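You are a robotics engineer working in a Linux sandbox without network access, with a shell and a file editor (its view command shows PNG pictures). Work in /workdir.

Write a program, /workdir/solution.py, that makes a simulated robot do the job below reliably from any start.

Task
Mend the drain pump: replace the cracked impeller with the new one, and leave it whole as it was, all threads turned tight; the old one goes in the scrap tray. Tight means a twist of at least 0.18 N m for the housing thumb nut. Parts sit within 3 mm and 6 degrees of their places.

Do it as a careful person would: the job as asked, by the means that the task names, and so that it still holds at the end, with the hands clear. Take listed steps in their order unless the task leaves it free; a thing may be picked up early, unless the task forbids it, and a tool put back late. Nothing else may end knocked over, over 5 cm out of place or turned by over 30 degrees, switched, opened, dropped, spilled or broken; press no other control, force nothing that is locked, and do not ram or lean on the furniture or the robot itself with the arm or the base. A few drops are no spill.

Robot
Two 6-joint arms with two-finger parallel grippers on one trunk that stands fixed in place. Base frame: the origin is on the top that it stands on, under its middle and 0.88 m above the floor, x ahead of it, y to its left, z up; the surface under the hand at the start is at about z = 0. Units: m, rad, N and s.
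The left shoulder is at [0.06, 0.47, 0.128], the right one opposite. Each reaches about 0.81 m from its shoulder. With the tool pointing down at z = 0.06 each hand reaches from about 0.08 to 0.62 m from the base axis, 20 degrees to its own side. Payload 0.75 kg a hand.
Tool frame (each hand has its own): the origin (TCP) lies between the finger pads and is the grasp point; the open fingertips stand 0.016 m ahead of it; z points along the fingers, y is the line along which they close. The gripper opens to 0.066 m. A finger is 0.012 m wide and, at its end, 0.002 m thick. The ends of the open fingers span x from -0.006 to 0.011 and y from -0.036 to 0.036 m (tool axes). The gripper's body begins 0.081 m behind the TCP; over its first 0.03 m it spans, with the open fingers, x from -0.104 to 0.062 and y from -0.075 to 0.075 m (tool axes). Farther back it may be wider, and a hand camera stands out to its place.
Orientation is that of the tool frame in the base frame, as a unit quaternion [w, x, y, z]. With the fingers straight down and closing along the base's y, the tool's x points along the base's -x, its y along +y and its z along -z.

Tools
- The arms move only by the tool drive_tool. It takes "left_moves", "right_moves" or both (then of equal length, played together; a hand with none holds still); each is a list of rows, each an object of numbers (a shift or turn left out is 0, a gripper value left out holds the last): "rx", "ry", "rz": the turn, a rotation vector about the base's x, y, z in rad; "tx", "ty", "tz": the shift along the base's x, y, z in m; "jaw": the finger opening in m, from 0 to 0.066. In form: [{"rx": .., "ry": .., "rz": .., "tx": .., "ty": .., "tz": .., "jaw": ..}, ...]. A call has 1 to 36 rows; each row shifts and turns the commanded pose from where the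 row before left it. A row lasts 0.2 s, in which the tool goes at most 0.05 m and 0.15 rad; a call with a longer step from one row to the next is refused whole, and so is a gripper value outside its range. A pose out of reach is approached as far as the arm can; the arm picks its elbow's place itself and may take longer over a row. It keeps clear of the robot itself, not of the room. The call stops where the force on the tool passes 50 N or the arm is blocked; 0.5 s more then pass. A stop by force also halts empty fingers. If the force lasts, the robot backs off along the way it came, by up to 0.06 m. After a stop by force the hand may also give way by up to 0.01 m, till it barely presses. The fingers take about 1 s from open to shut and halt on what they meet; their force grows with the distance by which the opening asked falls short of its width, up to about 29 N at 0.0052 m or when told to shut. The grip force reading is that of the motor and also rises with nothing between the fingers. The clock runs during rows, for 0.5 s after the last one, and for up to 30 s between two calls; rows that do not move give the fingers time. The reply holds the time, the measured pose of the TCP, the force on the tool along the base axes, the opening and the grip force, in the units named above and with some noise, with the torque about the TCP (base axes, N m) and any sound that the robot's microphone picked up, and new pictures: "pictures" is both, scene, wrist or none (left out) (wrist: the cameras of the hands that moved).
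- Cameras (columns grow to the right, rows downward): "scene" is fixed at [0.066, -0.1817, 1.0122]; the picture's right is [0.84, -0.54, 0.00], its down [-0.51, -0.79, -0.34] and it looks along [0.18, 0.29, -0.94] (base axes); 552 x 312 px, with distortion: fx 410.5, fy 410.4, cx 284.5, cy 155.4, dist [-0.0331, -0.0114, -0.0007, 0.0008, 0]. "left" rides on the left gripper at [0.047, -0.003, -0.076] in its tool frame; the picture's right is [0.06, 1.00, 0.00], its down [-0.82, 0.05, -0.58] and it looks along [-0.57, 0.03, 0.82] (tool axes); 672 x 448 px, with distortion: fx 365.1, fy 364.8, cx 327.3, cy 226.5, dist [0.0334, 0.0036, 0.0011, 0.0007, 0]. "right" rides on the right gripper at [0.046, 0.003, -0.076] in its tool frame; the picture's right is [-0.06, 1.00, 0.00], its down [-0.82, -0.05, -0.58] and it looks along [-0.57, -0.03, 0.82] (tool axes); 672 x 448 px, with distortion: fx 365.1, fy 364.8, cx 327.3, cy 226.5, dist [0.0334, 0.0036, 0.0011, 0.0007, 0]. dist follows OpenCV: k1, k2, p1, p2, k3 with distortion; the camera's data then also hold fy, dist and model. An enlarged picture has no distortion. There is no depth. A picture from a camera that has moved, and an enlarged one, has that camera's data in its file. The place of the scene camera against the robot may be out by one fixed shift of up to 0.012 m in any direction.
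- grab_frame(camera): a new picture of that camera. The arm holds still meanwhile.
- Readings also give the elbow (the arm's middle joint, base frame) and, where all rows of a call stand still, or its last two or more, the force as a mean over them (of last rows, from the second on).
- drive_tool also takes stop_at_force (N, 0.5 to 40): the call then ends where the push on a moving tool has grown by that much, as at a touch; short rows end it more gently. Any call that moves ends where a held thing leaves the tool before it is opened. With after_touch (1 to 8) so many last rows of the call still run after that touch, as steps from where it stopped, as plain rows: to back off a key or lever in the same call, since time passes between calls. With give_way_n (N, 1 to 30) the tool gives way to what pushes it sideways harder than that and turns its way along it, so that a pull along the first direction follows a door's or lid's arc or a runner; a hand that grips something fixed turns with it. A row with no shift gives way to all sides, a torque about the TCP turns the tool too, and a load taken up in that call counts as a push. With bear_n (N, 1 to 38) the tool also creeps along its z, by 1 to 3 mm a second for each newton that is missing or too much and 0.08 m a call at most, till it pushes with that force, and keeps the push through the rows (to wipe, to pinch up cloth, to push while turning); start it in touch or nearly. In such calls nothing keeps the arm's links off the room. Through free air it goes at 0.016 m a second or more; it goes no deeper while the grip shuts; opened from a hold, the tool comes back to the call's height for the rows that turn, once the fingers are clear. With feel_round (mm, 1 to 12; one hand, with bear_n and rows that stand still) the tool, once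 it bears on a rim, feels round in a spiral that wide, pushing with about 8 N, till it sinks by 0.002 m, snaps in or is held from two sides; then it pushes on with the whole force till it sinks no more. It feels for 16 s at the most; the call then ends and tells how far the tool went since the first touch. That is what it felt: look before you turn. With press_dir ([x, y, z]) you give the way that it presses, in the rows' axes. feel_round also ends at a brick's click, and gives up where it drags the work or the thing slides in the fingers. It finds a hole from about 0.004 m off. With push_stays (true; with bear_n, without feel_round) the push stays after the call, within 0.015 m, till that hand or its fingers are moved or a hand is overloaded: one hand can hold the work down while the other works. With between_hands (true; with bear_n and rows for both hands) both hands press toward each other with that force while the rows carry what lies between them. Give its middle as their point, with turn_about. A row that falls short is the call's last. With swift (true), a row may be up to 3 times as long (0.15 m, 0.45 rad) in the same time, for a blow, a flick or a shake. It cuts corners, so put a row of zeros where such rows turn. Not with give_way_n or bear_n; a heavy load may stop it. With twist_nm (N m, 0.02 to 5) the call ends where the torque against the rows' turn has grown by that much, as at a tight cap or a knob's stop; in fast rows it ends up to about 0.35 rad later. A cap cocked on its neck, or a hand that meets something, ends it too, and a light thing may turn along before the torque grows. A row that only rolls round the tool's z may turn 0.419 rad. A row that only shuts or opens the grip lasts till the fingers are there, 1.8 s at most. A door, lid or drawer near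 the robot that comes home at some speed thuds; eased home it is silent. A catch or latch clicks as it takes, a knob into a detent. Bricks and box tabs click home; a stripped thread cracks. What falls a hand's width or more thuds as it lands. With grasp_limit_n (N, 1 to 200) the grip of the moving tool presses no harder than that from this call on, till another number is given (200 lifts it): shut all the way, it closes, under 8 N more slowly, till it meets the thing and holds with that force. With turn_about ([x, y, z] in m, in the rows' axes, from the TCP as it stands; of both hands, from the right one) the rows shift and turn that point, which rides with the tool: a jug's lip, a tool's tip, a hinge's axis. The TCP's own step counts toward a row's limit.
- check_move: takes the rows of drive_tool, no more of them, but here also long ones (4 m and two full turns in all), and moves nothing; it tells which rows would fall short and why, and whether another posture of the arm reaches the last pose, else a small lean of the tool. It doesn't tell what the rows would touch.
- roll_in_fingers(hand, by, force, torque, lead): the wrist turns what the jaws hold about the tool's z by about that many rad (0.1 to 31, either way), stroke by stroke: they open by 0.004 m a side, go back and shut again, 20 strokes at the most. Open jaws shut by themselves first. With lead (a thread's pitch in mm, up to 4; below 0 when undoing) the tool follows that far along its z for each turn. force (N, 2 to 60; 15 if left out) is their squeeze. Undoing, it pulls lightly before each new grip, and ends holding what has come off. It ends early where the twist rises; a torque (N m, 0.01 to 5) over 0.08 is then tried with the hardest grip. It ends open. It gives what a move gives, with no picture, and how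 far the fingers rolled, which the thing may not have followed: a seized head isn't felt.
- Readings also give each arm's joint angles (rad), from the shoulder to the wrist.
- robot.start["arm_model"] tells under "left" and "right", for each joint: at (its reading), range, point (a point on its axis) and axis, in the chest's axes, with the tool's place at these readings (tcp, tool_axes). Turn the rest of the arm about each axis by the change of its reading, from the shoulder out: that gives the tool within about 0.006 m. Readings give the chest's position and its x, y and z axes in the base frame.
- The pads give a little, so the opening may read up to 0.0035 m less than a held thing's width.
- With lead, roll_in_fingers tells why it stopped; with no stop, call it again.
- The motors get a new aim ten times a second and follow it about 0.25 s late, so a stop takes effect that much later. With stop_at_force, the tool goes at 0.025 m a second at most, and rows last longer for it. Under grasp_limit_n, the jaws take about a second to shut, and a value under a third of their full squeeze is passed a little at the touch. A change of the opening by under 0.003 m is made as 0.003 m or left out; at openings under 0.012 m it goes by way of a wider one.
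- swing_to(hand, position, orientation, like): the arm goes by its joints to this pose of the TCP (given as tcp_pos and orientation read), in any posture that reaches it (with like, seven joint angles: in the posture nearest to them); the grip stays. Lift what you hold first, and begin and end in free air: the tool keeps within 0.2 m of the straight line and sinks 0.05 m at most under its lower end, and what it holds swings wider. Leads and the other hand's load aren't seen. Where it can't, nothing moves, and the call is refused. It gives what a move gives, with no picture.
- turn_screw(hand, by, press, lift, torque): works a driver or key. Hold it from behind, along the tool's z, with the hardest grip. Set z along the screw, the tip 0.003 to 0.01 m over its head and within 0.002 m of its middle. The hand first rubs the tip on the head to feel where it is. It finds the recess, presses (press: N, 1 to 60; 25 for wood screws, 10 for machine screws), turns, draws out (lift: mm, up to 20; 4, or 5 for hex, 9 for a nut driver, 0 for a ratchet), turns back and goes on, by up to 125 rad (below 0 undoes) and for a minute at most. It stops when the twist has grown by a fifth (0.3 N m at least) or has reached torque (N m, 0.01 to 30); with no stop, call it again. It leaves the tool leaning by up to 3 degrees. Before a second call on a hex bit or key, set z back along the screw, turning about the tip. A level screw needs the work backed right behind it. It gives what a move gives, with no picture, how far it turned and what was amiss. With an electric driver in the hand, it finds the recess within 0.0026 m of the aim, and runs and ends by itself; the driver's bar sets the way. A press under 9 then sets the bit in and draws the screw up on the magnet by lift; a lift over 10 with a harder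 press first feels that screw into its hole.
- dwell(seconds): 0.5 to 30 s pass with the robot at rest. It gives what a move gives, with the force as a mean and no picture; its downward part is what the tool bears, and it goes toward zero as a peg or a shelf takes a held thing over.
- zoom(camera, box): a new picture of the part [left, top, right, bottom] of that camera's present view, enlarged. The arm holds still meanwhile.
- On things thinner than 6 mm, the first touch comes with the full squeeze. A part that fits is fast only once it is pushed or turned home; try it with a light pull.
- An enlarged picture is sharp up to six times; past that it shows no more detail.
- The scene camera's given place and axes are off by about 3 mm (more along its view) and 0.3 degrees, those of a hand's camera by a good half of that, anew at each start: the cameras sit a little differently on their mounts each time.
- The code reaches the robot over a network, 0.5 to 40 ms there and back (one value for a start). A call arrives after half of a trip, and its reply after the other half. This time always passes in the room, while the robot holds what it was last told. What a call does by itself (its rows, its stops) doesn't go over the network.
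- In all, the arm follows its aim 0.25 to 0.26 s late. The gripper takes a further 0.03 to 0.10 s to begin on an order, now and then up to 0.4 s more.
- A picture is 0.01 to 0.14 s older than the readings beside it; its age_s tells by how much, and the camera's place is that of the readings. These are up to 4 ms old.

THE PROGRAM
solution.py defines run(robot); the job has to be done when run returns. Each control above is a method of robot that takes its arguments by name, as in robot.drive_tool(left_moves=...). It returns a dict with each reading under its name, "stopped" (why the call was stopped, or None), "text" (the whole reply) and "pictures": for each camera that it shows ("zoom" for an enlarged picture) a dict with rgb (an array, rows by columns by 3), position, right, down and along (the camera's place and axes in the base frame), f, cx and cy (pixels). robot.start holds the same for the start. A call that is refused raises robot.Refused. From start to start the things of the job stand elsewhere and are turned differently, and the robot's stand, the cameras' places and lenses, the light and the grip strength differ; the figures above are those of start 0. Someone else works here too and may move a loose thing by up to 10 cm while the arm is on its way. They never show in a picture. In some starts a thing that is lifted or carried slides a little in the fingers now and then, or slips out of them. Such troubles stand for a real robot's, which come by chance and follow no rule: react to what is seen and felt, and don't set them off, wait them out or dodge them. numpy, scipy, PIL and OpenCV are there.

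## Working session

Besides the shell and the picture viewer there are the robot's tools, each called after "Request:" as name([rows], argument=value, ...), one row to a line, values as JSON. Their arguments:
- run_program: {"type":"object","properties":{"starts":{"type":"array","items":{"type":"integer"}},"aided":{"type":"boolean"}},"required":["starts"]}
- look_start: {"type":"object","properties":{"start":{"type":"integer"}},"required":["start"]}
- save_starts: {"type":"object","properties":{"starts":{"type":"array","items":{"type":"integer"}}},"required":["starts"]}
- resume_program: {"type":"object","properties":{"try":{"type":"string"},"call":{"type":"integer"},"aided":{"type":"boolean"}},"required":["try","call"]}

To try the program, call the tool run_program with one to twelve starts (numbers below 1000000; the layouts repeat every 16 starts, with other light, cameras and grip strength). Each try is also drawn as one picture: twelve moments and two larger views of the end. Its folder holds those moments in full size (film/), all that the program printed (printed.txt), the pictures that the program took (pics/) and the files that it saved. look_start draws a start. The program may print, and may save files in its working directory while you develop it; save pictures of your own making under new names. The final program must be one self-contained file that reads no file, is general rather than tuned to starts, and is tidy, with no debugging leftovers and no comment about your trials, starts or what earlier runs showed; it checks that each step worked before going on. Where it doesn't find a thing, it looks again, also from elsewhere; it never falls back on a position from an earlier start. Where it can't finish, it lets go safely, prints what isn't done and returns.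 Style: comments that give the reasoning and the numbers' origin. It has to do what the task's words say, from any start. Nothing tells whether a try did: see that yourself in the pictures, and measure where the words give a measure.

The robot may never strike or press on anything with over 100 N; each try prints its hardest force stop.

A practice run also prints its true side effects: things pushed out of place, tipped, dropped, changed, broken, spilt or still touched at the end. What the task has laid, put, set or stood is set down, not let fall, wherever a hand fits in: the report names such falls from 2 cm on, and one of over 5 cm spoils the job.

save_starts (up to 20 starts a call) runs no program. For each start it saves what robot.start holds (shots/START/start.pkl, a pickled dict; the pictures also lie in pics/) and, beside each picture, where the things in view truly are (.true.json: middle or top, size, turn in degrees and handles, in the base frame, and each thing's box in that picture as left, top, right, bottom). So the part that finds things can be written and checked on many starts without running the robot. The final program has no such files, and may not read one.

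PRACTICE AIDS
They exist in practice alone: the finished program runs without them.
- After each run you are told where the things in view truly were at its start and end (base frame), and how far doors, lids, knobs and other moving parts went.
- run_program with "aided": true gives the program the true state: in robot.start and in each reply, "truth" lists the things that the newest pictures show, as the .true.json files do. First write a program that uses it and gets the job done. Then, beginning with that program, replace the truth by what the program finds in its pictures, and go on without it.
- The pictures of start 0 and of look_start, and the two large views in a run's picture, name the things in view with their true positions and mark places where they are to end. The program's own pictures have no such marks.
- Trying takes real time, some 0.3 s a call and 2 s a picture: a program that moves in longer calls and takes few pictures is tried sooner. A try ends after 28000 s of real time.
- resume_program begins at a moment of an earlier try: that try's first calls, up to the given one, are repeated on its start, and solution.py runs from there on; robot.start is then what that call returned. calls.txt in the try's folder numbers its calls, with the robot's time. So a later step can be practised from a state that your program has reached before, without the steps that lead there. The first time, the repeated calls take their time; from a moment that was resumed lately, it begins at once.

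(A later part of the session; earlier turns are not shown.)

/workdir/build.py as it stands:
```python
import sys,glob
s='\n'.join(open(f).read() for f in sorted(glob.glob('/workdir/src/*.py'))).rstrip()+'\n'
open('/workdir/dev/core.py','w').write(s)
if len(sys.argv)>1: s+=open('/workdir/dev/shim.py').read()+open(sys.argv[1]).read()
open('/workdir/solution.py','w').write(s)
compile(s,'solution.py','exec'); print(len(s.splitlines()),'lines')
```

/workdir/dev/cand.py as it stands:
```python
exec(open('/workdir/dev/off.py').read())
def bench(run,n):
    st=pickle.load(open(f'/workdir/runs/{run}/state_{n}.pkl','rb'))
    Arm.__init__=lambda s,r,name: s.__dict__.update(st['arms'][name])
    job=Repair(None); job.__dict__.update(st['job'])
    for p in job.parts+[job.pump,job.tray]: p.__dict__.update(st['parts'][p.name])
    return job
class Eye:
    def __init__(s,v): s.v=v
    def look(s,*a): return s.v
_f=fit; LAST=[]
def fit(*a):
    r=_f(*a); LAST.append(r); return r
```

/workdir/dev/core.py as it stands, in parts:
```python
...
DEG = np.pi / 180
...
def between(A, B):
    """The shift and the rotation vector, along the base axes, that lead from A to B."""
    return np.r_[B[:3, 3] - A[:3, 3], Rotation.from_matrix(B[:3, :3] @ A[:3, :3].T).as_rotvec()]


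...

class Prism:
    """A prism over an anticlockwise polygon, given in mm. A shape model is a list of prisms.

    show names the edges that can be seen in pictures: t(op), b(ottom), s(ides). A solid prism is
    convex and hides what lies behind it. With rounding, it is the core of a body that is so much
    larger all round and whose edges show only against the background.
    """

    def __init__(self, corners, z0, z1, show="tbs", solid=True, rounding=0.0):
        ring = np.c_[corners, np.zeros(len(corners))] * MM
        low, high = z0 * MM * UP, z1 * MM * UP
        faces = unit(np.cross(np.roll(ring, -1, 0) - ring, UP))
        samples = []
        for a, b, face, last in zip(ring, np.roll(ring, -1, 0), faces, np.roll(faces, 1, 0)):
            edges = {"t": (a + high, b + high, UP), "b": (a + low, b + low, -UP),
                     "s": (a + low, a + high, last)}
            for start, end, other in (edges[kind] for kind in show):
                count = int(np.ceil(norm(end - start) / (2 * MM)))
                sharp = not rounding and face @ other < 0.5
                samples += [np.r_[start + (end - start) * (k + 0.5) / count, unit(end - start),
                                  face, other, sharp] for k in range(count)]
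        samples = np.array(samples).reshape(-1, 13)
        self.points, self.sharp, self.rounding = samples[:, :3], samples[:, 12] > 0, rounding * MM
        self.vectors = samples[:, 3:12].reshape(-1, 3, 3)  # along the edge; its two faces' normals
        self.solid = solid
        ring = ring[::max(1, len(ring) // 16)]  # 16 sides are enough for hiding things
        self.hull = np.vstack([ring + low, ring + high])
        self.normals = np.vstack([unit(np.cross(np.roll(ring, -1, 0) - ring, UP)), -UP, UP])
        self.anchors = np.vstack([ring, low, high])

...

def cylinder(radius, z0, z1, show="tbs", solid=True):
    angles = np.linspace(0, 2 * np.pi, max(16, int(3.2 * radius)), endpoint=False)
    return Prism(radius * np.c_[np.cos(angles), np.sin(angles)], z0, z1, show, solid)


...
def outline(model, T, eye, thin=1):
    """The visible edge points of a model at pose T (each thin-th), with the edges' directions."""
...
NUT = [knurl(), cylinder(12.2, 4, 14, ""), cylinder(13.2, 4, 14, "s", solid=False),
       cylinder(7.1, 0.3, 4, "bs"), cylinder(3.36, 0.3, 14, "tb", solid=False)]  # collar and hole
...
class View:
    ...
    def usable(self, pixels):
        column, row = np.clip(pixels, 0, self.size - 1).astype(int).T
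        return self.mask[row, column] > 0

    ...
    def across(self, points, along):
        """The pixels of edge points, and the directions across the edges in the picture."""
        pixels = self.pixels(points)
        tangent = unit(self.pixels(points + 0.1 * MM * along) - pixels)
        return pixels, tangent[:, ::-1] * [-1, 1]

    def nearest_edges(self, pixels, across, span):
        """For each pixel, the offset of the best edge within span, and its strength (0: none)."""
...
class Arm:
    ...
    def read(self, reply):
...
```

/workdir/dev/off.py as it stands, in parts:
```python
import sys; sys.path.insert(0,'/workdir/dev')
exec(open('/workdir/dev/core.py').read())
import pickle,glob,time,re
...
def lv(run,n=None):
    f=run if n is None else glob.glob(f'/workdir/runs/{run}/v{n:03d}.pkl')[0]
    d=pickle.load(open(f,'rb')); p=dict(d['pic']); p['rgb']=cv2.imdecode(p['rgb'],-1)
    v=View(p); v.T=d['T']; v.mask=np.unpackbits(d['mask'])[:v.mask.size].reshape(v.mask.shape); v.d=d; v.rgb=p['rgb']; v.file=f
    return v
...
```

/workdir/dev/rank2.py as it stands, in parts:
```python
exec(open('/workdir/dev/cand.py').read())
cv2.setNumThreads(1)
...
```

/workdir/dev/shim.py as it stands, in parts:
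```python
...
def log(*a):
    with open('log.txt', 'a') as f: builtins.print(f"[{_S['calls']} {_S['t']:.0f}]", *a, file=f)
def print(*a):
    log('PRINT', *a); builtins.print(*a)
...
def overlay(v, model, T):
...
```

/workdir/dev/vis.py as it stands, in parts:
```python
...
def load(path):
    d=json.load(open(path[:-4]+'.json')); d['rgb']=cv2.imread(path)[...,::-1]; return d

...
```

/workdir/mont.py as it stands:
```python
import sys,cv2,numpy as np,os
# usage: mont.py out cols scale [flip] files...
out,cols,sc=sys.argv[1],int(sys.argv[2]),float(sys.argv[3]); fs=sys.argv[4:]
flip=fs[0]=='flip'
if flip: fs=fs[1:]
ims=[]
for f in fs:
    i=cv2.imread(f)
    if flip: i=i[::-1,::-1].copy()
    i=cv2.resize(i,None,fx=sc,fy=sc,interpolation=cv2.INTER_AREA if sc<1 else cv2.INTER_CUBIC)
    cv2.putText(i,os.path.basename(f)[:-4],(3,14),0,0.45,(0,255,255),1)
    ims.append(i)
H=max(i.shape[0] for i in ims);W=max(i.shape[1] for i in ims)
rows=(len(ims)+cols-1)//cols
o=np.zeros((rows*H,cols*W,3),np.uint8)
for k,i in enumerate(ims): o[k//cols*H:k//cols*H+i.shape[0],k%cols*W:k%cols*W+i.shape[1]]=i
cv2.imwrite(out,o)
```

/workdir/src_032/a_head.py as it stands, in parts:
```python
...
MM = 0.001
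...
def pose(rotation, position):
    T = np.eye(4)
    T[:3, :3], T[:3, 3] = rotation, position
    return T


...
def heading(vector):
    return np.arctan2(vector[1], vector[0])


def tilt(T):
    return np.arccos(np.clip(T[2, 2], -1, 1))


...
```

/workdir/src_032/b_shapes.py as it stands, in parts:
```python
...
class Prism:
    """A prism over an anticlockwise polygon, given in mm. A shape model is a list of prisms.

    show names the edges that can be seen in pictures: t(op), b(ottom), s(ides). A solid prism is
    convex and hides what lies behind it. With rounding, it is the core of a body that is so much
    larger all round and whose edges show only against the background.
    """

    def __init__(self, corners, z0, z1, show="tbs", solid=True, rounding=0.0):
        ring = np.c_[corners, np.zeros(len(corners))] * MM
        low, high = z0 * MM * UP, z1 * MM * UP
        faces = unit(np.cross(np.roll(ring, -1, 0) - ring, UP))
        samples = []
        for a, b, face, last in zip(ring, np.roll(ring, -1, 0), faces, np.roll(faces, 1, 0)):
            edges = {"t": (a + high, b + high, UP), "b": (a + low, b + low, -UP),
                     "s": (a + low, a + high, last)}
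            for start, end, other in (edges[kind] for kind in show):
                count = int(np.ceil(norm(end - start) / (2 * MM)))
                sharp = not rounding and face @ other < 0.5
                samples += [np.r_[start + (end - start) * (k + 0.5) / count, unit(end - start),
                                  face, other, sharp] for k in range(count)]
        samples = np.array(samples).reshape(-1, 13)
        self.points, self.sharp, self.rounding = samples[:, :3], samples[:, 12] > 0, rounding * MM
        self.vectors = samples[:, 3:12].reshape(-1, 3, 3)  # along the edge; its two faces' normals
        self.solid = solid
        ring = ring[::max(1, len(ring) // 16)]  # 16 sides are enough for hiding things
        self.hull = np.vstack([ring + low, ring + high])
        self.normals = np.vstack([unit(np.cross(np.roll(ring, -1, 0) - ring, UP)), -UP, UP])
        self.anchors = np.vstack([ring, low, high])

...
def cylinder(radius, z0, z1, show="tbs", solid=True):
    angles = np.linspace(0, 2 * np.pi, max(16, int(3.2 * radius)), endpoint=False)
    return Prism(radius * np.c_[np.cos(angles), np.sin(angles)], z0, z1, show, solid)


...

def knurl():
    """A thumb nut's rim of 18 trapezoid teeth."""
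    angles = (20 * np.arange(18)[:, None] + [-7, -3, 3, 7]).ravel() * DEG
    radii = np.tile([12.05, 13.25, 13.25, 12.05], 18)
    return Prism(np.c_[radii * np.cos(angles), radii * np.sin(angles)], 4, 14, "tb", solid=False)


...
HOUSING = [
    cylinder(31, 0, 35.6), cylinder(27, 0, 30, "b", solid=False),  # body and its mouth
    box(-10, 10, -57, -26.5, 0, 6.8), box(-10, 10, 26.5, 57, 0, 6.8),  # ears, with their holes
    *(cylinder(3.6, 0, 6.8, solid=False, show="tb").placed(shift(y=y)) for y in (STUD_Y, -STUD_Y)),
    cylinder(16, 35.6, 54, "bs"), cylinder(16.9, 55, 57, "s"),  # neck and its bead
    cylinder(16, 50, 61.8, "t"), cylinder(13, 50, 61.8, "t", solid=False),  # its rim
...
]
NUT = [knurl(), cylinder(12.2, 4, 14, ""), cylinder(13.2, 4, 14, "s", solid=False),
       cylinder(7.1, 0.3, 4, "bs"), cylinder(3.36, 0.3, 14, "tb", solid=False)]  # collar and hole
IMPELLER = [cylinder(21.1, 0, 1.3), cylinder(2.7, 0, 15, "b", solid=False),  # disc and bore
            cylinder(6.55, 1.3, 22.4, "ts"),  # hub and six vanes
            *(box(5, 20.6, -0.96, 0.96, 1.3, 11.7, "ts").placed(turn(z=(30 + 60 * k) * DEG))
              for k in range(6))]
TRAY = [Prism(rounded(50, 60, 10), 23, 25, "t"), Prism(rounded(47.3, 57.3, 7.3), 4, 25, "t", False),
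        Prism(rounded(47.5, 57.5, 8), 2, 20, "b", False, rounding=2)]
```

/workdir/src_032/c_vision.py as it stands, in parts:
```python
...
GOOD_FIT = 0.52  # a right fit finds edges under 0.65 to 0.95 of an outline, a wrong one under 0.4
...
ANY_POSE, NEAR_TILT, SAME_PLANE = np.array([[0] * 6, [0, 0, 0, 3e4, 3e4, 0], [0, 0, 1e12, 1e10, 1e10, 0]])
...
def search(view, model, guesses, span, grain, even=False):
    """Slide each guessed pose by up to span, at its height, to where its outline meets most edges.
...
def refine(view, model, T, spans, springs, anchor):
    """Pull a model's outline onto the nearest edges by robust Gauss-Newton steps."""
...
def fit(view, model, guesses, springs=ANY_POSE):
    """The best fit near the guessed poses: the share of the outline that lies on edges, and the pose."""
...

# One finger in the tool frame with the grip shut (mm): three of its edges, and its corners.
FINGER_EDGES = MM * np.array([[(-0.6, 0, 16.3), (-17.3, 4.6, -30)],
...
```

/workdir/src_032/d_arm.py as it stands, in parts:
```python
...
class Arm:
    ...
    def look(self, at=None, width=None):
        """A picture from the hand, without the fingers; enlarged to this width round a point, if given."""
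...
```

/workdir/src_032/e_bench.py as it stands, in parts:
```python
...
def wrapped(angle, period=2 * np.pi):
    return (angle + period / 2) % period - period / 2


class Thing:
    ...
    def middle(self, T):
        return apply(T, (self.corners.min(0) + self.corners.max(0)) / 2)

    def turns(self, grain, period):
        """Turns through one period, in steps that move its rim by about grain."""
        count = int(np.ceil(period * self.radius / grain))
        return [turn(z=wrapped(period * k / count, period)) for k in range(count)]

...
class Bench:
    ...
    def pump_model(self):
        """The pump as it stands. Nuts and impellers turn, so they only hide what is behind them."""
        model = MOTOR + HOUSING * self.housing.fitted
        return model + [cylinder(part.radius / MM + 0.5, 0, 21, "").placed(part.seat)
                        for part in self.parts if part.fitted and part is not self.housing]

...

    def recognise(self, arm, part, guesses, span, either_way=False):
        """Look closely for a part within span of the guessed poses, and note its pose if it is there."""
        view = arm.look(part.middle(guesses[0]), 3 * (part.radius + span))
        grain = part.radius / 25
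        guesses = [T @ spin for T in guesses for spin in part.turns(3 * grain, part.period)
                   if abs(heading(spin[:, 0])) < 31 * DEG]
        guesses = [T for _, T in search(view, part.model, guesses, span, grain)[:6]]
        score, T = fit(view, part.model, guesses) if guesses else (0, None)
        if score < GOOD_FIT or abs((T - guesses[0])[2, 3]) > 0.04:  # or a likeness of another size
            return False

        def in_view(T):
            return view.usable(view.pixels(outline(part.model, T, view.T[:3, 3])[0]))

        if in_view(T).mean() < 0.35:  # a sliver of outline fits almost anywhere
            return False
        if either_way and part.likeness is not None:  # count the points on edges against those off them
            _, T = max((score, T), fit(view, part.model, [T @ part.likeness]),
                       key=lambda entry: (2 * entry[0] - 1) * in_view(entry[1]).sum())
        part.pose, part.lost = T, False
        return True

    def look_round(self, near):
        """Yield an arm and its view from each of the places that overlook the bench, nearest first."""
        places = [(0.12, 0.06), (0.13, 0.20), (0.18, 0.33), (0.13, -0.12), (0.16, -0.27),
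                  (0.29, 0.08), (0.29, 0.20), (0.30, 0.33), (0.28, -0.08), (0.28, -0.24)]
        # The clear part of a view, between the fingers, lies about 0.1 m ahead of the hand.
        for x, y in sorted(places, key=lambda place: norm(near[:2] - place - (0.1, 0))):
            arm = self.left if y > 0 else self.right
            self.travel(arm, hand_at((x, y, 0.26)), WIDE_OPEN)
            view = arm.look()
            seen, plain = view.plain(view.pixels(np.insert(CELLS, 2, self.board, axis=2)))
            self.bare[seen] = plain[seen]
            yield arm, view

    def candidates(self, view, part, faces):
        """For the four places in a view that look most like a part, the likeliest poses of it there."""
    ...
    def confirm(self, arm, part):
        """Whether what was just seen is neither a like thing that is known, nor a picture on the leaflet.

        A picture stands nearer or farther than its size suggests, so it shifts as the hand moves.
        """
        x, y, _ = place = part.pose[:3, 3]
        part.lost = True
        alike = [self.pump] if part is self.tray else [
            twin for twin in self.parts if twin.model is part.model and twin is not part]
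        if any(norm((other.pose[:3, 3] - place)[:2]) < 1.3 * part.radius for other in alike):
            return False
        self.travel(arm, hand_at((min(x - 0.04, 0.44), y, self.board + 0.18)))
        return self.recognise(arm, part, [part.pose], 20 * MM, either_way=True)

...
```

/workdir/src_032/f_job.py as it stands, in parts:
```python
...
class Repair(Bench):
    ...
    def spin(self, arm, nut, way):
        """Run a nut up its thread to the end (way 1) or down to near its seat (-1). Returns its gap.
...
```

View /tmp/m.png

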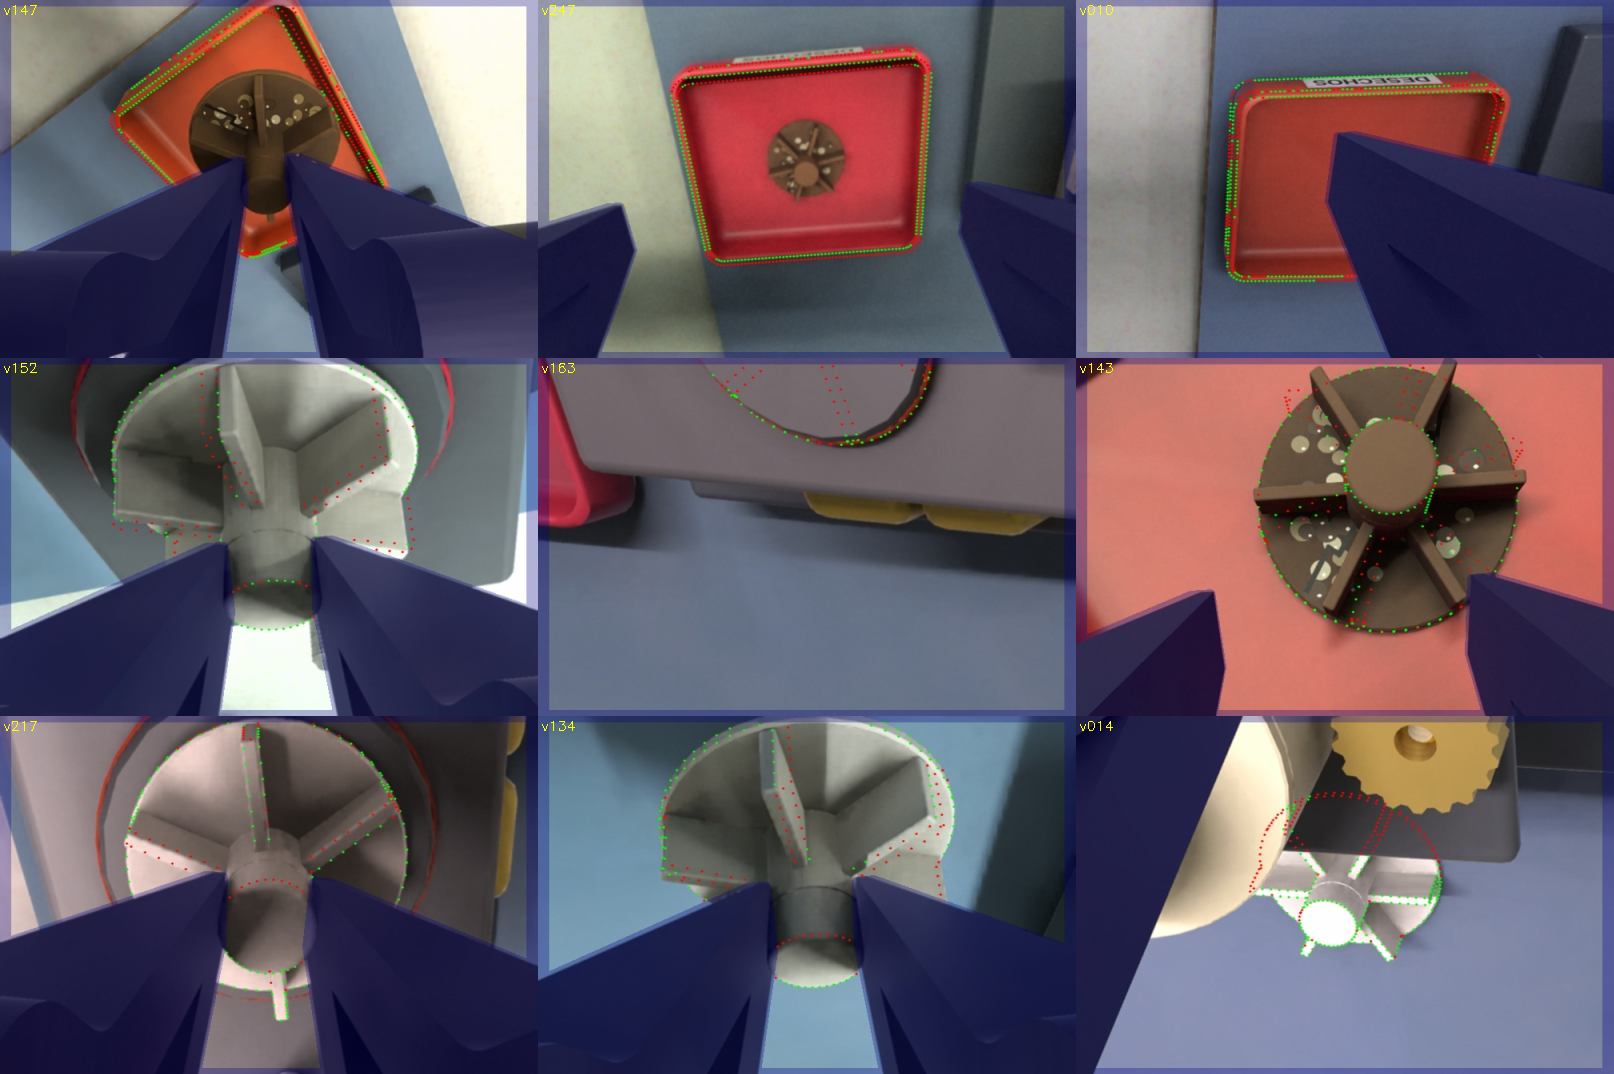

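```bash
cd /workdir; cat dev/rank2.py; cat > /tmp/teeth.py <<'EOF'
src=open('/workdir/dev/core.py').read()
exec(open('/workdir/dev/cand.py').read())
exec(src[src.index('class Prism'):src.index('def cylinder')].replace('face @ other < 0.5','face @ other < SH'))
from multiprocessing import Pool
def kn(z0,z1,crest):
    global SH
    SH=1.1 if crest else 0.7
    a=(20*np.arange(18)[:,None]+([-3,3] if crest else [-7,-3,3,7])).ravel()*DEG
    r=np.tile([13.25]*2 if crest else [12.05,13.25,13.25,12.05],18)
    return Prism(np.c_[r*np.cos(a),r*np.sin(a)],z0,z1,'s',solid=False)
V=dict(none=NUT,crest1=NUT+[kn(8,10,1)],crest2=NUT+[kn(7,11,1)],crest3=NUT+[kn(6,12,1)],all1=NUT+[kn(8,10,0)],all2=NUT+[kn(7,11,0)])
def scores(v,model,T):
    px,ac=v.across(*outline(model,T,v.T[:3,3])); ok=v.usable(px); px,ac=px[ok],ac[ok]
    if len(px)<10: return 0,0
    off,st=v.nearest_edges(px,ac,2); hit=(abs(off)<1)&(st>0)
    a=np.arange(8)*np.pi/8
    w=(ac@[np.cos(a),np.sin(a)])**2
    return hit.mean(),(hit@w/w.sum(0)).min()
R=pickle.load(open('/tmp/sc.pkl','rb'))
true=[r[0] for r in R if r[1]=='nut' and r[4]>0.6][::3]
false=[r[0] for r in R if r[1]=='nut' and r[4]<0.6]
def one(f):
    v=lv(f); out=[]
    for k,m in V.items():
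        s,T=_f(v,m,[v.d['fitT']]); out.append((*scores(v,m,T),*between(v.d['fitT'],T)[:3]*1000))
    return out
with Pool() as p:
    A=np.array(p.map(one,true)); B=np.array(p.map(one,false))
for i,k in enumerate(V):
    print(k,'true',np.percentile(A[:,i,0],[0,2,10,50]),np.percentile(A[:,i,1],[0,2,10,50]),'d',A[:,i,2:].mean(0),A[:,i,2:].std(0),'false',np.percentile(B[:,i,0],[50,90,100]),np.percentile(B[:,i,1],[50,90,100]))
EOF
time python3 /tmp/teeth.py
```

```text
exec(open('/workdir/dev/cand.py').read())
cv2.setNumThreads(1)
EVEN=float(sys.argv[1]); out={}
for run in sorted(glob.glob('runs/027_*')):
    run=run[5:]; L=open(f'runs/{run}/log.txt').read(); cps=re.findall(r'\[(\d+) \d+\] ## CHECKPOINT',L)
    job=bench(run,cps[1]); n1,n2,n3=(pickle.load(open(f'runs/{run}/state_{cps[k]}.pkl','rb'))['n'] for k in (1,2,4)); j2=bench(run,cps[2])
    for f in sorted(glob.glob(f'runs/{run}/v*.pkl')):
        n=int(f[-7:-4])
        if n>n3 or f' v{n:03d} ' in L: continue
        v=lv(f)
        for part in (job.pump,job.tray,job.new) if n<=n1 else (j2.nuts[0],) if n>n2 else ():
            part.faces=[(0,0)]
            if v.usable(v.pixels(outline(part.model,part.pose,v.T[:3,3])[0])).mean()>.5:
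                C=job.candidates(v,part); r=[k for k,p in enumerate(C) if norm((p[0]-part.pose)[:2,3])<.05]
                ok=r and any(abs(wrapped(heading(T[:,0])-heading(part.pose[:,0]),np.pi))<.3 for T in C[r[0]]) or part.radius<.03
                out.setdefault(part.name,[]).append((str(r[0]) if ok else 'y') if r else '-')
for k,o in out.items(): print(EVEN,k,*o)
none true [0.806 0.856 0.894 0.936] [0.763 0.824 0.86  0.918] d [-0. -0.  0.] [0.003 0.002 0.005] false [0.613 0.691 0.713] [0.228 0.366 0.455]
crest1 true [0.803 0.841 0.885 0.929] [0.767 0.807 0.855 0.91 ] d [ 0.001 -0.002 -0.006] [0.005 0.007 0.009] false [0.606 0.645 0.704] [0.267 0.386 0.453]
crest2 true [0.764 0.829 0.877 0.928] [0.684 0.78  0.844 0.905] d [ 0.002 -0.004 -0.011] [0.008 0.011 0.015] false [0.528 0.629 0.645] [0.218 0.324 0.35 ]
crest3 true [0.77  0.817 0.87  0.918] [0.706 0.774 0.827 0.895] d [ 0.003 -0.005 -0.017] [0.01  0.016 0.019] false [0.512 0.584 0.601] [0.219 0.279 0.357]
all1 true [0.752 0.797 0.836 0.885] [0.702 0.741 0.782 0.84 ] d [ 0.002 -0.002 -0.014] [0.007 0.012 0.011] false [0.513 0.582 0.606] [0.19  0.36  0.439]
all2 true [0.692 0.753 0.796 0.846] [0.617 0.685 0.734 0.799] d [ 0.003 -0.004 -0.023] [0.011 0.02  0.018] false [0.472 0.542 0.575] [0.202 0.271 0.331]
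real	0m31.058s
user	0m59.665s
sys	0m0.534s
```

```bash
cd /workdir; cat > /tmp/teeth2.py <<'EOF'
s=open('/tmp/teeth.py').read(); exec(s[:s.index('R=pickle')])
V=dict(none=NUT,crest2=V['crest2'],crest3=V['crest3'],crest5=NUT+[kn(4,14,1)])
job=bench('032_start49',1403); nut=job.nuts[1]; nut.lost=True
def one(a):
    k,w,z=a; nut.model=V[k]
    v=lv('032_start49',w); t=time.time()
    C=job.candidates(v,nut,nut.faces[1:]); t=time.time()-t
    r=[i for i,p in enumerate(C) if norm(p[0][:2,3]-(0.29,-0.292))<.025]
    out=f'{k} v{w} rank {r} {t:.1f}s'
    if r and z:
        out+=' '+' '.join(f'{tilt(T)/DEG:.0f}/{heading(T[:,2])/DEG:.0f}' for T in C[r[0]])
        zv=lv('032_start49',z); ok=job.recognise(Eye(zv),nut,C[r[0]],15*MM); sc,T=LAST[-1]; nut.lost=True
        out+=f' -> {ok} {np.round(scores(zv,nut.model,T),2)} tilt {tilt(T)/DEG:.0f}/{heading(T[:,2])/DEG:.0f} {T[:3,3]}'
    return out
with Pool() as p: print(*p.map(one,[(k,w,z) for k in V for w,z in ((305,0),(315,317),(325,0),(339,341),(348,351),(389,391),(404,405))]),sep='\n')
EOF
time python3 /tmp/teeth2.py; python3 - <<'EOF'
exec(open('/workdir/dev/off.py').read())
for n in (305,315,325,339,348,389): v=lv('032_start49',n); cv2.imwrite(f'/tmp/w{n}.png',overlay(v,NUT,None))
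EOF
python3 mont.py /tmp/m.png 3 0.8 /tmp/w305.png /tmp/w315.png /tmp/w325.png /tmp/w339.png /tmp/w348.png /tmp/w389.png
```

```text
none v305 rank [1] 5.7s
none v315 rank [] 5.5s
none v325 rank [] 7.7s
none v339 rank [] 7.0s
none v348 rank [2] 5.2s 90/-138 90/-88 -> False [0.24 0.23] tilt 91/-136 [ 0.294 -0.293 -0.004]
none v389 rank [] 5.1s
none v404 rank [3] 7.3s 90/103 90/88 -> True [0.76 0.74] tilt 91/103 [ 0.291 -0.301  0.01 ]
crest2 v305 rank [0] 7.3s
crest2 v315 rank [2] 5.7s 90/95 90/-74 90/-88 90/166 90/151 -> True [0.88 0.85] tilt 91/103 [ 0.29  -0.301  0.008]
crest2 v325 rank [] 8.1s
crest2 v339 rank [2] 8.1s 90/103 90/88 -> True [0.76 0.76] tilt 91/103 [ 0.291 -0.3    0.01 ]
crest2 v348 rank [0] 6.4s 90/103 90/-138 90/-67 90/-88 90/116 90/88 -> True [0.69 0.68] tilt 91/103 [ 0.289 -0.301  0.008]
crest2 v389 rank [2] 5.8s 90/109 90/95 90/-67 90/-88 90/124 -> True [0.65 0.64] tilt 91/103 [ 0.29  -0.301  0.008]
crest2 v404 rank [3] 7.5s 90/103 90/88 -> True [0.76 0.76] tilt 91/103 [ 0.291 -0.301  0.01 ]
crest3 v305 rank [0] 7.9s
crest3 v315 rank [1] 7.0s 90/103 90/-67 90/88 90/-81 90/116 90/166 90/151 -> True [0.89 0.87] tilt 91/103 [ 0.29  -0.301  0.008]
crest3 v325 rank [] 9.6s
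crest3 v339 rank [1] 9.0s 90/95 -> False [0.4  0.35] tilt 92/100 [ 0.291 -0.3    0.01 ]
crest3 v348 rank [0] 6.7s 90/103 90/-138 90/-67 90/-88 90/88 90/116 -> True [0.9  0.87] tilt 91/102 [ 0.289 -0.301  0.008]
crest3 v389 rank [0] 7.3s 90/103 90/-67 90/-88 90/116 90/88 90/159 -> True [0.89 0.86] tilt 91/103 [ 0.29  -0.302  0.008]
crest3 v404 rank [] 8.3s
crest5 v305 rank [1] 8.5s
crest5 v315 rank [1] 6.7s 90/103 90/-67 90/88 90/-81 90/116 90/166 90/151 -> True [0.91 0.87] tilt 91/103 [ 0.29  -0.301  0.008]
crest5 v325 rank [] 10.8s
crest5 v339 rank [1] 4.5s 90/95 -> True [0.79 0.77] tilt 91/103 [ 0.291 -0.3    0.009]
crest5 v348 rank [0] 3.5s 90/103 90/-138 90/-67 90/-88 90/88 90/116 -> True [0.91 0.86] tilt 91/102 [ 0.289 -0.301  0.008]
crest5 v389 rank [1] 2.9s 90/103 90/-67 90/-88 90/116 90/88 -> True [0.91 0.85] tilt 91/103 [ 0.29  -0.302  0.007]
crest5 v404 rank [3] 3.5s 90/103 90/88 -> True [0.79 0.77] tilt 91/103 [ 0.291 -0.301  0.01 ]
real	1m44.354s
user	3m20.044s
sys	0m3.699s
```

View /tmp/m.png

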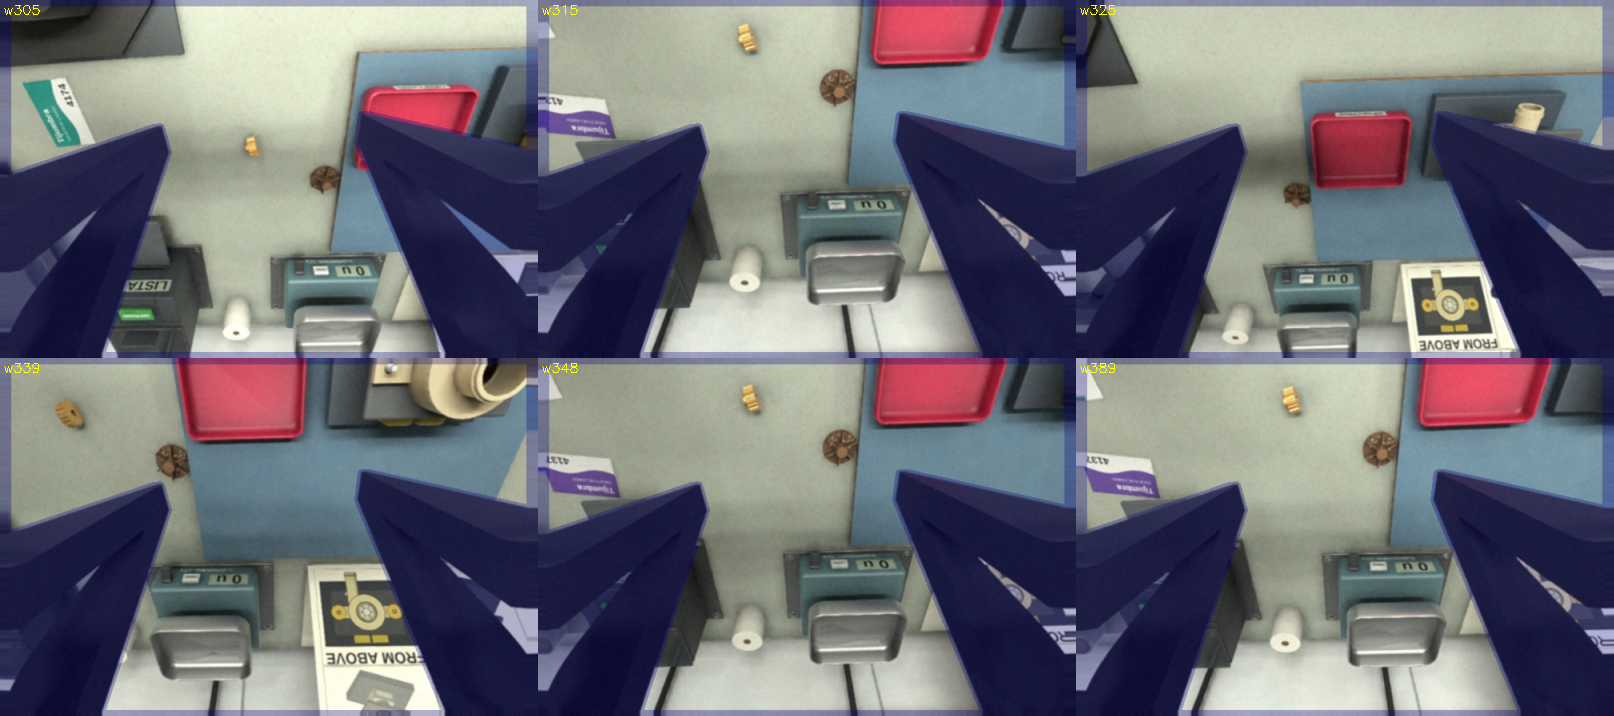

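```bash
cd /workdir; python3 - <<'EOF'
import re
p='src/b_shapes.py'; s=open(p).read()
s=s.replace('''    show names the edges that can be seen in pictures: t(op), b(ottom), s(ides). A solid prism is
    convex and hides what lies behind it. With rounding, it is the core of a body that is so much
    larger all round and whose edges show only against the background.''','''    show names the edges that can be seen in pictures: t(op), b(ottom), s(ides), or r(idges), which
    are sides that show however blunt they are. A solid prism is convex and hides what lies behind it.
    With rounding, it is the core of a body that is so much larger all round and whose edges show
    only against the background.''')
s=s.replace('''                     "s": (a + low, a + high, last)}''','''                     "s": (a + low, a + high, last), "r": (a + low, a + high, last)}''')
s=s.replace('''sharp = not rounding and face @ other < 0.5''','''sharp = show == "r" or not rounding and face @ other < 0.5''')
s=s.replace('''def knurl():
    """A thumb nut's rim of 18 trapezoid teeth."""
    angles = (20 * np.arange(18)[:, None] + [-7, -3, 3, 7]).ravel() * DEG
    radii = np.tile([12.05, 13.25, 13.25, 12.05], 18)
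    return Prism(np.c_[radii * np.cos(angles), radii * np.sin(angles)], 4, 14, "tb", solid=False)
''','''def knurl(degrees, radii, show):
    """A thumb nut's rim of 18 teeth, each with corners at these angles and radii."""
    angles = (20 * np.arange(18)[:, None] + degrees).ravel() * DEG
    return Prism(np.tile(radii, 18)[:, None] * np.c_[np.cos(angles), np.sin(angles)], 4, 14, show, solid=False)
''')
s=s.replace('''NUT = [knurl(), cylinder(12.2, 4, 14, ""), cylinder(13.2, 4, 14, "s", solid=False),
''','''NUT = [knurl([-7, -3, 3, 7], [12.05, 13.25, 13.25, 12.05], "tb"), cylinder(12.2, 4, 14, ""),
       knurl([-3, 3], [13.25, 13.25], "r"),  # the crests of its teeth
''')
open(p,'w').write(s)
EOF
python3 build.py; cat > /tmp/sc.py <<'EOF'
exec(open('/workdir/dev/cand.py').read())
from multiprocessing import Pool
M=dict(nut=NUT,housing=HOUSING,imp=IMPELLER,tray=TRAY,pump=None)
job=bench('032_start49',1403)
def scores(v,model,T):
    px,ac=v.across(*outline(model,T,v.T[:3,3])); ok=v.usable(px); px,ac=px[ok],ac[ok]
    if len(px)<10: return 0,0
    off,st=v.nearest_edges(px,ac,2); hit=(abs(off)<1)&(st>0)
    a=np.arange(8)*np.pi/8
    w=(ac@[np.cos(a),np.sin(a)])**2
    return hit.mean(),(hit@w/w.sum(0)).min()
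def one(f):
    d=pickle.load(open(f,'rb'))
    if d.get('name') not in M: return
    v=lv(f); m=M[d['name']]
    if m is None:
        for p,x in zip(job.parts,d['fitted']): p.fitted=x
        m=job.pump_model(); T=d['fitT']
    else: s,T=refine(v,m,d['fitT'],(3,2,2),ANY_POSE,d['fitT'])
    return (f,d['name'],d['score'],*scores(v,m,T),tilt(T)/DEG,*T[:3,3])
fs=sorted(glob.glob('/workdir/runs/027_*/v*.pkl')+glob.glob('/workdir/runs/03[0-2]_*/v*.pkl')+glob.glob('/workdir/runs/02[59]_*/v*.pkl'))
with Pool() as p: R=[r for r in p.map(one,fs,20) if r]
pickle.dump(R,open('/tmp/sc2.pkl','wb'))
b=np.arange(.2,1.01,.04); print(' '*16,*[f'{x*100:4.0f}' for x in b[:-1]])
for n in M:
    A=np.array([r[2:5] for r in R if r[1]==n])
    for t,k in (('mean',1),('worst',2)): print(f'{n:8s}{t:8s}',*[f'{x:4d}' for x in np.histogram(A[:,k],b)[0]])
for n in M:
    for r in sorted([r for r in R if r[1]==n],key=lambda r:r[4]):
        if 0.38<r[4]<0.55: print(n,r[0][14:],np.array(r[2:]))
EOF
time python3 /tmp/sc.py
```

```text
1437 lines
                   20   24   28   32   36   40   44   48   52   56   60   64   68   72   76   80   84   88   92   96
nut     mean       14    9    8   10    6    8    6   11    4    1    1    0    1    8   17   59  248  685  452   29
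nut     worst      15   10    4    1    2    0    0    0    0    1    0    1   13   24   56  185  422  589  186   23
housing mean        8   11    8    2    2    1    2    1    0    0    3    3    2   11   19   32   58  134   58    0
housing worst      10    7    3    2    0    2    0    1    0    3    2    7   14   16   23   58   68  102   27    0
imp     mean        4    4    9    5    2    1    1    4    6    7    7   16   32   31   60   67   56   77   36    1
imp     worst       6    5    3    1    0    1    7    5   14    7   26   22   31   47   59   49   70   54    8    1
tray    mean        4    2    4    6    5    3    2    5    2    2    4    7    5   12   13   22   55   34   15    0
tray    worst       6    3    8    6    2    2    0    3    2    6    7    9    8   22   33   18   31   23    3    0
pump    mean        0    0    0    0    0    2    0    2    7   15   45  122  371  700  944  983  656  398  102    2
pump    worst       0    2    4    3    4    2    6   13   29   64  147  442  648  916  810  591  469  167   32    0
nut 032_start49/v338.pkl [ 0.449  0.408  0.386 87.324  0.538 -0.048  0.023]
housing 025_start20/v213.pkl [ 0.428  0.46   0.401  1.808  0.206 -0.252  0.013]
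housing 025_start20/v202.pkl [ 0.491  0.479  0.41   2.598  0.209 -0.251 -0.002]
housing 025_start20/v201.pkl [ 0.486  0.519  0.481  2.116  0.209 -0.25   0.003]
imp 027_start62/v152.pkl [0.506 0.482 0.432 1.294 0.241 0.025 0.097]
imp 025_start30/v146.pkl [0.506 0.474 0.445 0.793 0.243 0.026 0.112]
imp 025_start30/v178.pkl [0.494 0.481 0.449 0.333 0.242 0.028 0.112]
imp 025_start30/v163.pkl [0.532 0.532 0.458 0.957 0.242 0.028 0.112]
imp 025_start19/v212.pkl [0.588 0.559 0.458 3.697 0.251 0.065 0.092]
imp 032_start49/v163.pkl [ 0.652  0.587  0.462 29.451  0.264  0.067  0.099]
imp 025_start30/v135.pkl [0.503 0.503 0.471 0.052 0.241 0.024 0.127]
imp 025_start30/v172.pkl [0.5   0.494 0.474 1.428 0.243 0.028 0.111]
imp 025_start30/v158.pkl [0.551 0.526 0.481 0.477 0.243 0.027 0.112]
imp 025_start16/v166.pkl [0.665 0.665 0.492 4.872 0.247 0.057 0.107]
imp 025_start30/v184.pkl [0.542 0.555 0.497 1.15  0.241 0.024 0.103]
imp 025_start30/v136.pkl [0.573 0.561 0.506 0.175 0.24  0.024 0.127]
imp 025_start30/v188.pkl [0.571 0.552 0.506 0.712 0.241 0.025 0.097]
imp 030_start60/v143.pkl [ 0.584  0.561  0.522  0.488  0.271 -0.115  0.015]
imp 032_start49/v217.pkl [0.649 0.632 0.522 0.944 0.262 0.062 0.092]
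imp 025_start30/v173.pkl [0.589 0.567 0.523 1.424 0.243 0.028 0.111]
imp 027_start62/v134.pkl [ 0.566  0.554  0.527  1.662  0.348 -0.011  0.034]
imp 025_start30/v186.pkl [0.571 0.578 0.537 0.233 0.241 0.024 0.098]
imp 025_start30/v132.pkl [ 0.57   0.576  0.539  1.217  0.345 -0.015  0.034]
imp 032_start49/v205.pkl [0.63  0.613 0.54  1.432 0.26  0.062 0.109]
imp 025_start16/v168.pkl [0.678 0.674 0.544 0.685 0.247 0.057 0.102]
imp 027_start50/v014.pkl [0.597 0.586 0.546 0.283 0.329 0.09  0.002]
tray 025_start19/v010.pkl [ 0.491  0.491  0.385 14.619  0.24   0.168 -0.014]
tray 027_start48/v147.pkl [ 0.55   0.518  0.394  5.412  0.269 -0.096  0.012]
tray 027_start52/v247.pkl [ 0.604  0.602  0.423  1.61   0.229 -0.071  0.006]
tray 025_start19/v018.pkl [ 0.548  0.543  0.427 15.983  0.353  0.207  0.076]
tray 027_start53/v010.pkl [ 0.682  0.672  0.492  6.263  0.287 -0.15  -0.002]
tray 025_start16/v140.pkl [ 0.582  0.579  0.496  1.721  0.26  -0.106  0.018]
tray 025_start19/v011.pkl [ 0.564  0.566  0.499  0.099  0.263  0.093 -0.019]
tray 025_start17/v015.pkl [ 0.603  0.603  0.549  3.454  0.274  0.077 -0.029]
pump 027_start55/v159.pkl [0.67  0.681 0.384 0.    0.281 0.013 0.096]
pump 025_start20/v232.pkl [0.423 0.416 0.392 0.    0.219 0.089 0.089]
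pump 025_start16/v192.pkl [0.72  0.707 0.394 0.    0.247 0.058 0.094]
pump 025_start20/v195.pkl [0.624 0.635 0.399 0.    0.22  0.092 0.089]
pump 025_start20/v221.pkl [0.476 0.488 0.408 0.    0.213 0.087 0.089]
pump 025_start19/v175.pkl [0.603 0.576 0.417 2.217 0.246 0.061 0.092]
pump 025_start20/v188.pkl [0.602 0.602 0.443 0.    0.218 0.09  0.089]
pump 025_start20/v220.pkl [0.551 0.515 0.452 0.    0.225 0.091 0.089]
pump 025_start20/v194.pkl [0.64  0.64  0.454 0.    0.219 0.092 0.089]
pump 027_start49/v159.pkl [0.68  0.68  0.463 0.    0.261 0.064 0.086]
pump 025_start19/v180.pkl [0.556 0.543 0.464 5.656 0.251 0.065 0.087]
pump 027_start52/v152.pkl [0.705 0.692 0.476 0.    0.217 0.09  0.089]
pump 027_start52/v202.pkl [0.613 0.602 0.482 0.254 0.217 0.09  0.089]
pump 025_start29/v155.pkl [0.716 0.716 0.49  0.    0.254 0.029 0.088]
pump 027_start48/v131.pkl [0.591 0.591 0.494 1.638 0.247 0.058 0.094]
pump 025_start20/v187.pkl [0.671 0.682 0.494 0.    0.219 0.091 0.089]
pump 027_start52/v243.pkl [0.6   0.596 0.499 0.099 0.217 0.089 0.089]
pump 027_start48/v146.pkl [0.634 0.629 0.5   3.317 0.246 0.056 0.101]
pump 027_start62/v121.pkl [0.57  0.552 0.501 2.146 0.242 0.025 0.086]
pump 025_start20/v184.pkl [0.528 0.523 0.501 0.    0.218 0.09  0.089]
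pump 025_start20/v231.pkl [0.649 0.622 0.503 0.    0.223 0.092 0.089]
pump 025_start20/v178.pkl [0.529 0.535 0.504 0.    0.231 0.101 0.089]
pump 027_start48/v239.pkl [0.566 0.583 0.505 4.277 0.246 0.061 0.089]
pump 025_start28/v112.pkl [0.633 0.629 0.512 1.383 0.265 0.039 0.086]
pump 025_start22/v159.pkl [0.737 0.737 0.515 0.    0.268 0.04  0.088]
pump 032_start49/v253.pkl [0.716 0.72  0.52  0.    0.261 0.063 0.086]
pump 027_start52/v239.pkl [0.661 0.644 0.525 0.357 0.217 0.09  0.089]
pump 025_start10/v210.pkl [0.772 0.772 0.526 0.    0.222 0.052 0.093]
pump 025_start17/v144.pkl [0.576 0.57  0.527 0.071 0.261 0.061 0.085]
pump 027_start52/v201.pkl [0.646 0.628 0.528 0.152 0.217 0.09  0.089]
pump 027_start52/v224.pkl [0.624 0.624 0.534 0.443 0.217 0.089 0.089]
pump 025_start10/v243.pkl [0.63  0.623 0.539 0.075 0.222 0.052 0.094]
pump 027_start52/v199.pkl [0.651 0.64  0.542 0.35  0.217 0.09  0.089]
pump 025_start10/v244.pkl [0.616 0.604 0.542 0.748 0.221 0.052 0.093]
pump 027_start52/v227.pkl [0.637 0.625 0.543 0.314 0.217 0.09  0.088]
pump 025_start19/v165.pkl [0.567 0.58  0.544 0.642 0.25  0.065 0.087]
pump 025_start17/v137.pkl [0.636 0.584 0.544 7.175 0.261 0.061 0.083]
pump 025_start20/v183.pkl [0.605 0.597 0.544 0.    0.219 0.09  0.089]
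pump 025_start20/v182.pkl [0.589 0.589 0.546 0.    0.217 0.09  0.089]
pump 027_start52/v119.pkl [0.668 0.664 0.547 1.191 0.216 0.091 0.089]
pump 027_start52/v212.pkl [0.642 0.631 0.548 0.113 0.217 0.09  0.089]
pump 025_start17/v139.pkl [0.611 0.604 0.55  2.35  0.26  0.06  0.087]
real	1m38.946s
user	2m30.696s
sys	0m28.626s
```

```bash
cd /workdir; cat ed.py; python3 - <<'EOF'
p='src/c_vision.py'; s=open(p).read()
s=s.replace('''# One finger in the tool frame with the grip shut''','''def votes(view, model, T):
    """Each outline point's vote on a pose (1 on an edge, -1 off it, 0 out of view), and its direction."""
    pixels, across = view.across(*outline(model, T, view.T[:3, 3]))
    offset, strength = view.nearest_edges(pixels, across, 2)
    return view.usable(pixels) * np.where((abs(offset) < 1) & (strength > 0), 1, -1), across


# One finger in the tool frame with the grip shut''')
open(p,'w').write(s)
p='src/e_bench.py'; s=open(p).read()
a=s.index('    def recognise('); b=s.index('    def look_round(')
s=s[:a]+'''    def recognise(self, arm, part, guesses, span, strict=False):
        """Look closely for a part within span of the guessed poses, and note its pose if it is there."""
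        view = arm.look(part.middle(guesses[0]), 3 * (part.radius + span))
        grain = part.radius / 25
        guesses = [T @ spin for T in guesses for spin in part.turns(3 * grain, part.period)
                   if abs(heading(spin[:, 0])) < 31 * DEG]
        guesses = [T for _, T in search(view, part.model, guesses, span, grain)[:6]]
        score, T = fit(view, part.model, guesses) if guesses else (0, None)
        if score < GOOD_FIT or abs((T - guesses[0])[2, 3]) > 0.04:  # or a likeness of another size
            return False
        if strict and part.likeness is not None:
            T = max(T, fit(view, part.model, [T @ part.likeness])[1],
                    key=lambda U: votes(view, part.model, U)[0].sum())
        vote, across = votes(view, part.model, T)
        if abs(vote).mean() < 0.35:  # a sliver of outline fits almost anywhere
            return False
        # One long edge can back half of an outline, so a new find needs a majority in each direction.
        if strict and np.linalg.eigvalsh(across.T * vote @ across).min() < 0:
            return False
        part.pose, part.lost = T, False
        return True

'''+s[b:]
s=s.replace('either_way=True','strict=True')
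open(p,'w').write(s)
EOF
python3 go.py 032_start49 8
```

```text
def sub(f,a,b,n=1):
    p='/workdir/'+(f if '/' in f else 'src/'+f); s=open(p).read()
    assert s.count(a)>=1 and (n==0 or s.count(a)==n),(f,s.count(a),a[:80])
    open(p,'w').write(s.replace(a,b))
def block(f,start,end,new):
    p='/workdir/'+(f if '/' in f else 'src/'+f); s=open(p).read()
    assert s.count(start)==1,(f,s.count(start),start)
    i=s.index(start); j=s.index(end,i+1) if end else len(s)
    open(p,'w').write(s[:i]+new+s[j:])
1558 lines
call 1403
```

```bash
cd /workdir; cat > dev/rank2.py <<'EOF'
exec(open('/workdir/dev/cand.py').read())
cv2.setNumThreads(1)
out={}
for run in sorted(glob.glob('runs/027_*')):
    run=run[5:]; L=open(f'runs/{run}/log.txt').read(); cps=re.findall(r'\[(\d+) \d+\] ## CHECKPOINT',L)
    job=bench(run,cps[1]); n1,n2,n3=(pickle.load(open(f'runs/{run}/state_{cps[k]}.pkl','rb'))['n'] for k in (1,2,4)); j2=bench(run,cps[2])
    for f in sorted(glob.glob(f'runs/{run}/v*.pkl')):
        n=int(f[-7:-4])
        if n>n3 or f' v{n:03d} ' in L: continue
        v=lv(f)
        for part in (job.pump,job.tray,job.new)*('all' in sys.argv) if n<=n1 else (j2.nuts[0],) if n>n2 else ():
            if v.usable(v.pixels(outline(part.model,part.pose,v.T[:3,3])[0])).mean()>.5:
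                C=job.candidates(v,part,[(0,0)]); r=[k for k,p in enumerate(C) if norm((p[0]-part.pose)[:2,3])<.05]
                ok=r and any(abs(wrapped(heading(T[:,0])-heading(part.pose[:,0]),np.pi))<.3 for T in C[r[0]]) or part.radius<.03
                out.setdefault(part.name,[]).append((str(r[0]) if ok else 'y') if r else '-')
for k,o in out.items(): print(k,*o)
EOF
time python3 dev/rank2.py
```

```text
left thumb nut 0 0 0 0 0 0 0 0 0 0 0
real	0m7.058s
user	0m9.344s
sys	0m0.351s
```

Request:
resume_program(try="032_start49", call=1403, aided=true)

```text
start 49: the program ran to its end; ended at 2623 s after 472 calls; force stops 0; side effects: none; picture: runs/033_start49/film.png
truly, at the start (base frame, m): pump housing middle [0.237, 0.058, 0.12], turned -92.0 degrees; new impeller middle [0.454, 0.19, 0.019], turned 131.0 degrees; housing thumb nut middle [0.26, 0.104, 0.103], turned -92.0 degrees; housing thumb nut middle [0.256, 0.01, 0.103], turned -92.0 degrees; cracked impeller middle [0.258, 0.057, 0.108], turned -92.0 degrees; drainer scrap top [0.266, -0.103, 0.011], turned -92.0 degrees; drain pump motor middle [0.258, 0.057, 0.059], turned -92.0 degrees; scrap tray middle [0.266, -0.103, 0.02], turned -92.0 degrees; order card middle [0.467, 0.028, 0.536], turned 178.0 degrees; drain pump work board middle [0.341, 0.014, 0.001], turned -92.0 degrees; bag of socks middle [0.583, 0.199, 0.543]; counter zero key middle [0.504, -0.201, 0.028], slid to -0.0 (shut 0.0, open 0.003); drain pump leaflet middle [0.618, 0.172, 0.128], turned -92.0 degrees; token counter switch middle [0.495, -0.236, 0.024], turned to -0.0 degrees (shut 0.0, open 40.0); token counter weighing pan middle [0.583, -0.187, 0.08], slid to 0.0 (shut -0.002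, open 0.024); peg tray middle [0.623, 0.047, 0.55], turned -92.0 degrees
truly, at the end (base frame, m): pump housing middle [0.238, 0.058, 0.12], turned -92.0 degrees; new impeller middle [0.258, 0.057, 0.108], turned -151.0 degrees; housing thumb nut middle [0.26, 0.104, 0.103], turned 180.0 degrees; housing thumb nut middle [0.256, 0.01, 0.103], turned -3.0 degrees; cracked impeller middle [0.267, -0.1, 0.023], turned 168.0 degrees; drainer scrap top [0.266, -0.103, 0.011], turned -92.0 degrees; wash card middle [0.228, -0.532, -0.004], turned -177.0 degrees; print key middle [0.502, -0.484, 0.093], slid to -0.0 (shut 0.0, open 0.003); wash card middle [0.358, -0.528, -0.004], turned -100.0 degrees; token counter switch middle [0.495, -0.236, 0.024], turned to -0.0 degrees (shut 0.0, open 40.0); ticket printer lid middle [0.577, -0.487, 0.096], turned to -0.0 degrees (shut 0.0, open 100.0); scrap tray middle [0.266, -0.103, 0.02], turned -92.0 degrees; counter zero key middle [0.504, -0.201, 0.028], slid to -0.0 (shut 0.0, open 0.003); ticket roll middle [0.578, -0.487, 0.059], turned 88.0 degrees; drain pump motor middle [0.258, 0.057, 0.059], turned -93.0 degrees; sealer time dial middle [0.568, 0.514, 0.022], turned to 120.0 degrees (shut 0.0, open 180.0)
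truly, parts that move: counter zero key slides from 0 (shut) to 3 (open) mm: -0 at the start, -0 to -0 on the way, -0 at the end; token counter switch turns from 0 (shut) to 40 (open) degrees: -0 at the start, -0 to -0 on the way, -0 at the end; token counter weighing pan slides from -2 (shut) to 24 (open) mm: 0 at the start, 0 to 0 on the way, 0 at the end; ticket printer switch turns from 0 (shut) to 40 (open) degrees: 40 at the start, 40 to 40 on the way, 40 at the end; print key slides from 0 (shut) to 3 (open) mm: -0 at the start, -0 to -0 on the way, -0 at the end; ticket printer lid turns from 0 (shut) to 100 (open) degrees: -0 at the start, -0 to -0 on the way, -0 at the end; sealer time dial turns from 0 (shut) to 180 (open) degrees: 120 at the start, 120 to 120 on the way, 120 at the end
The right thumb nut is down to 0.4 mm and took 0.38 N m.
The pump is mended.
```

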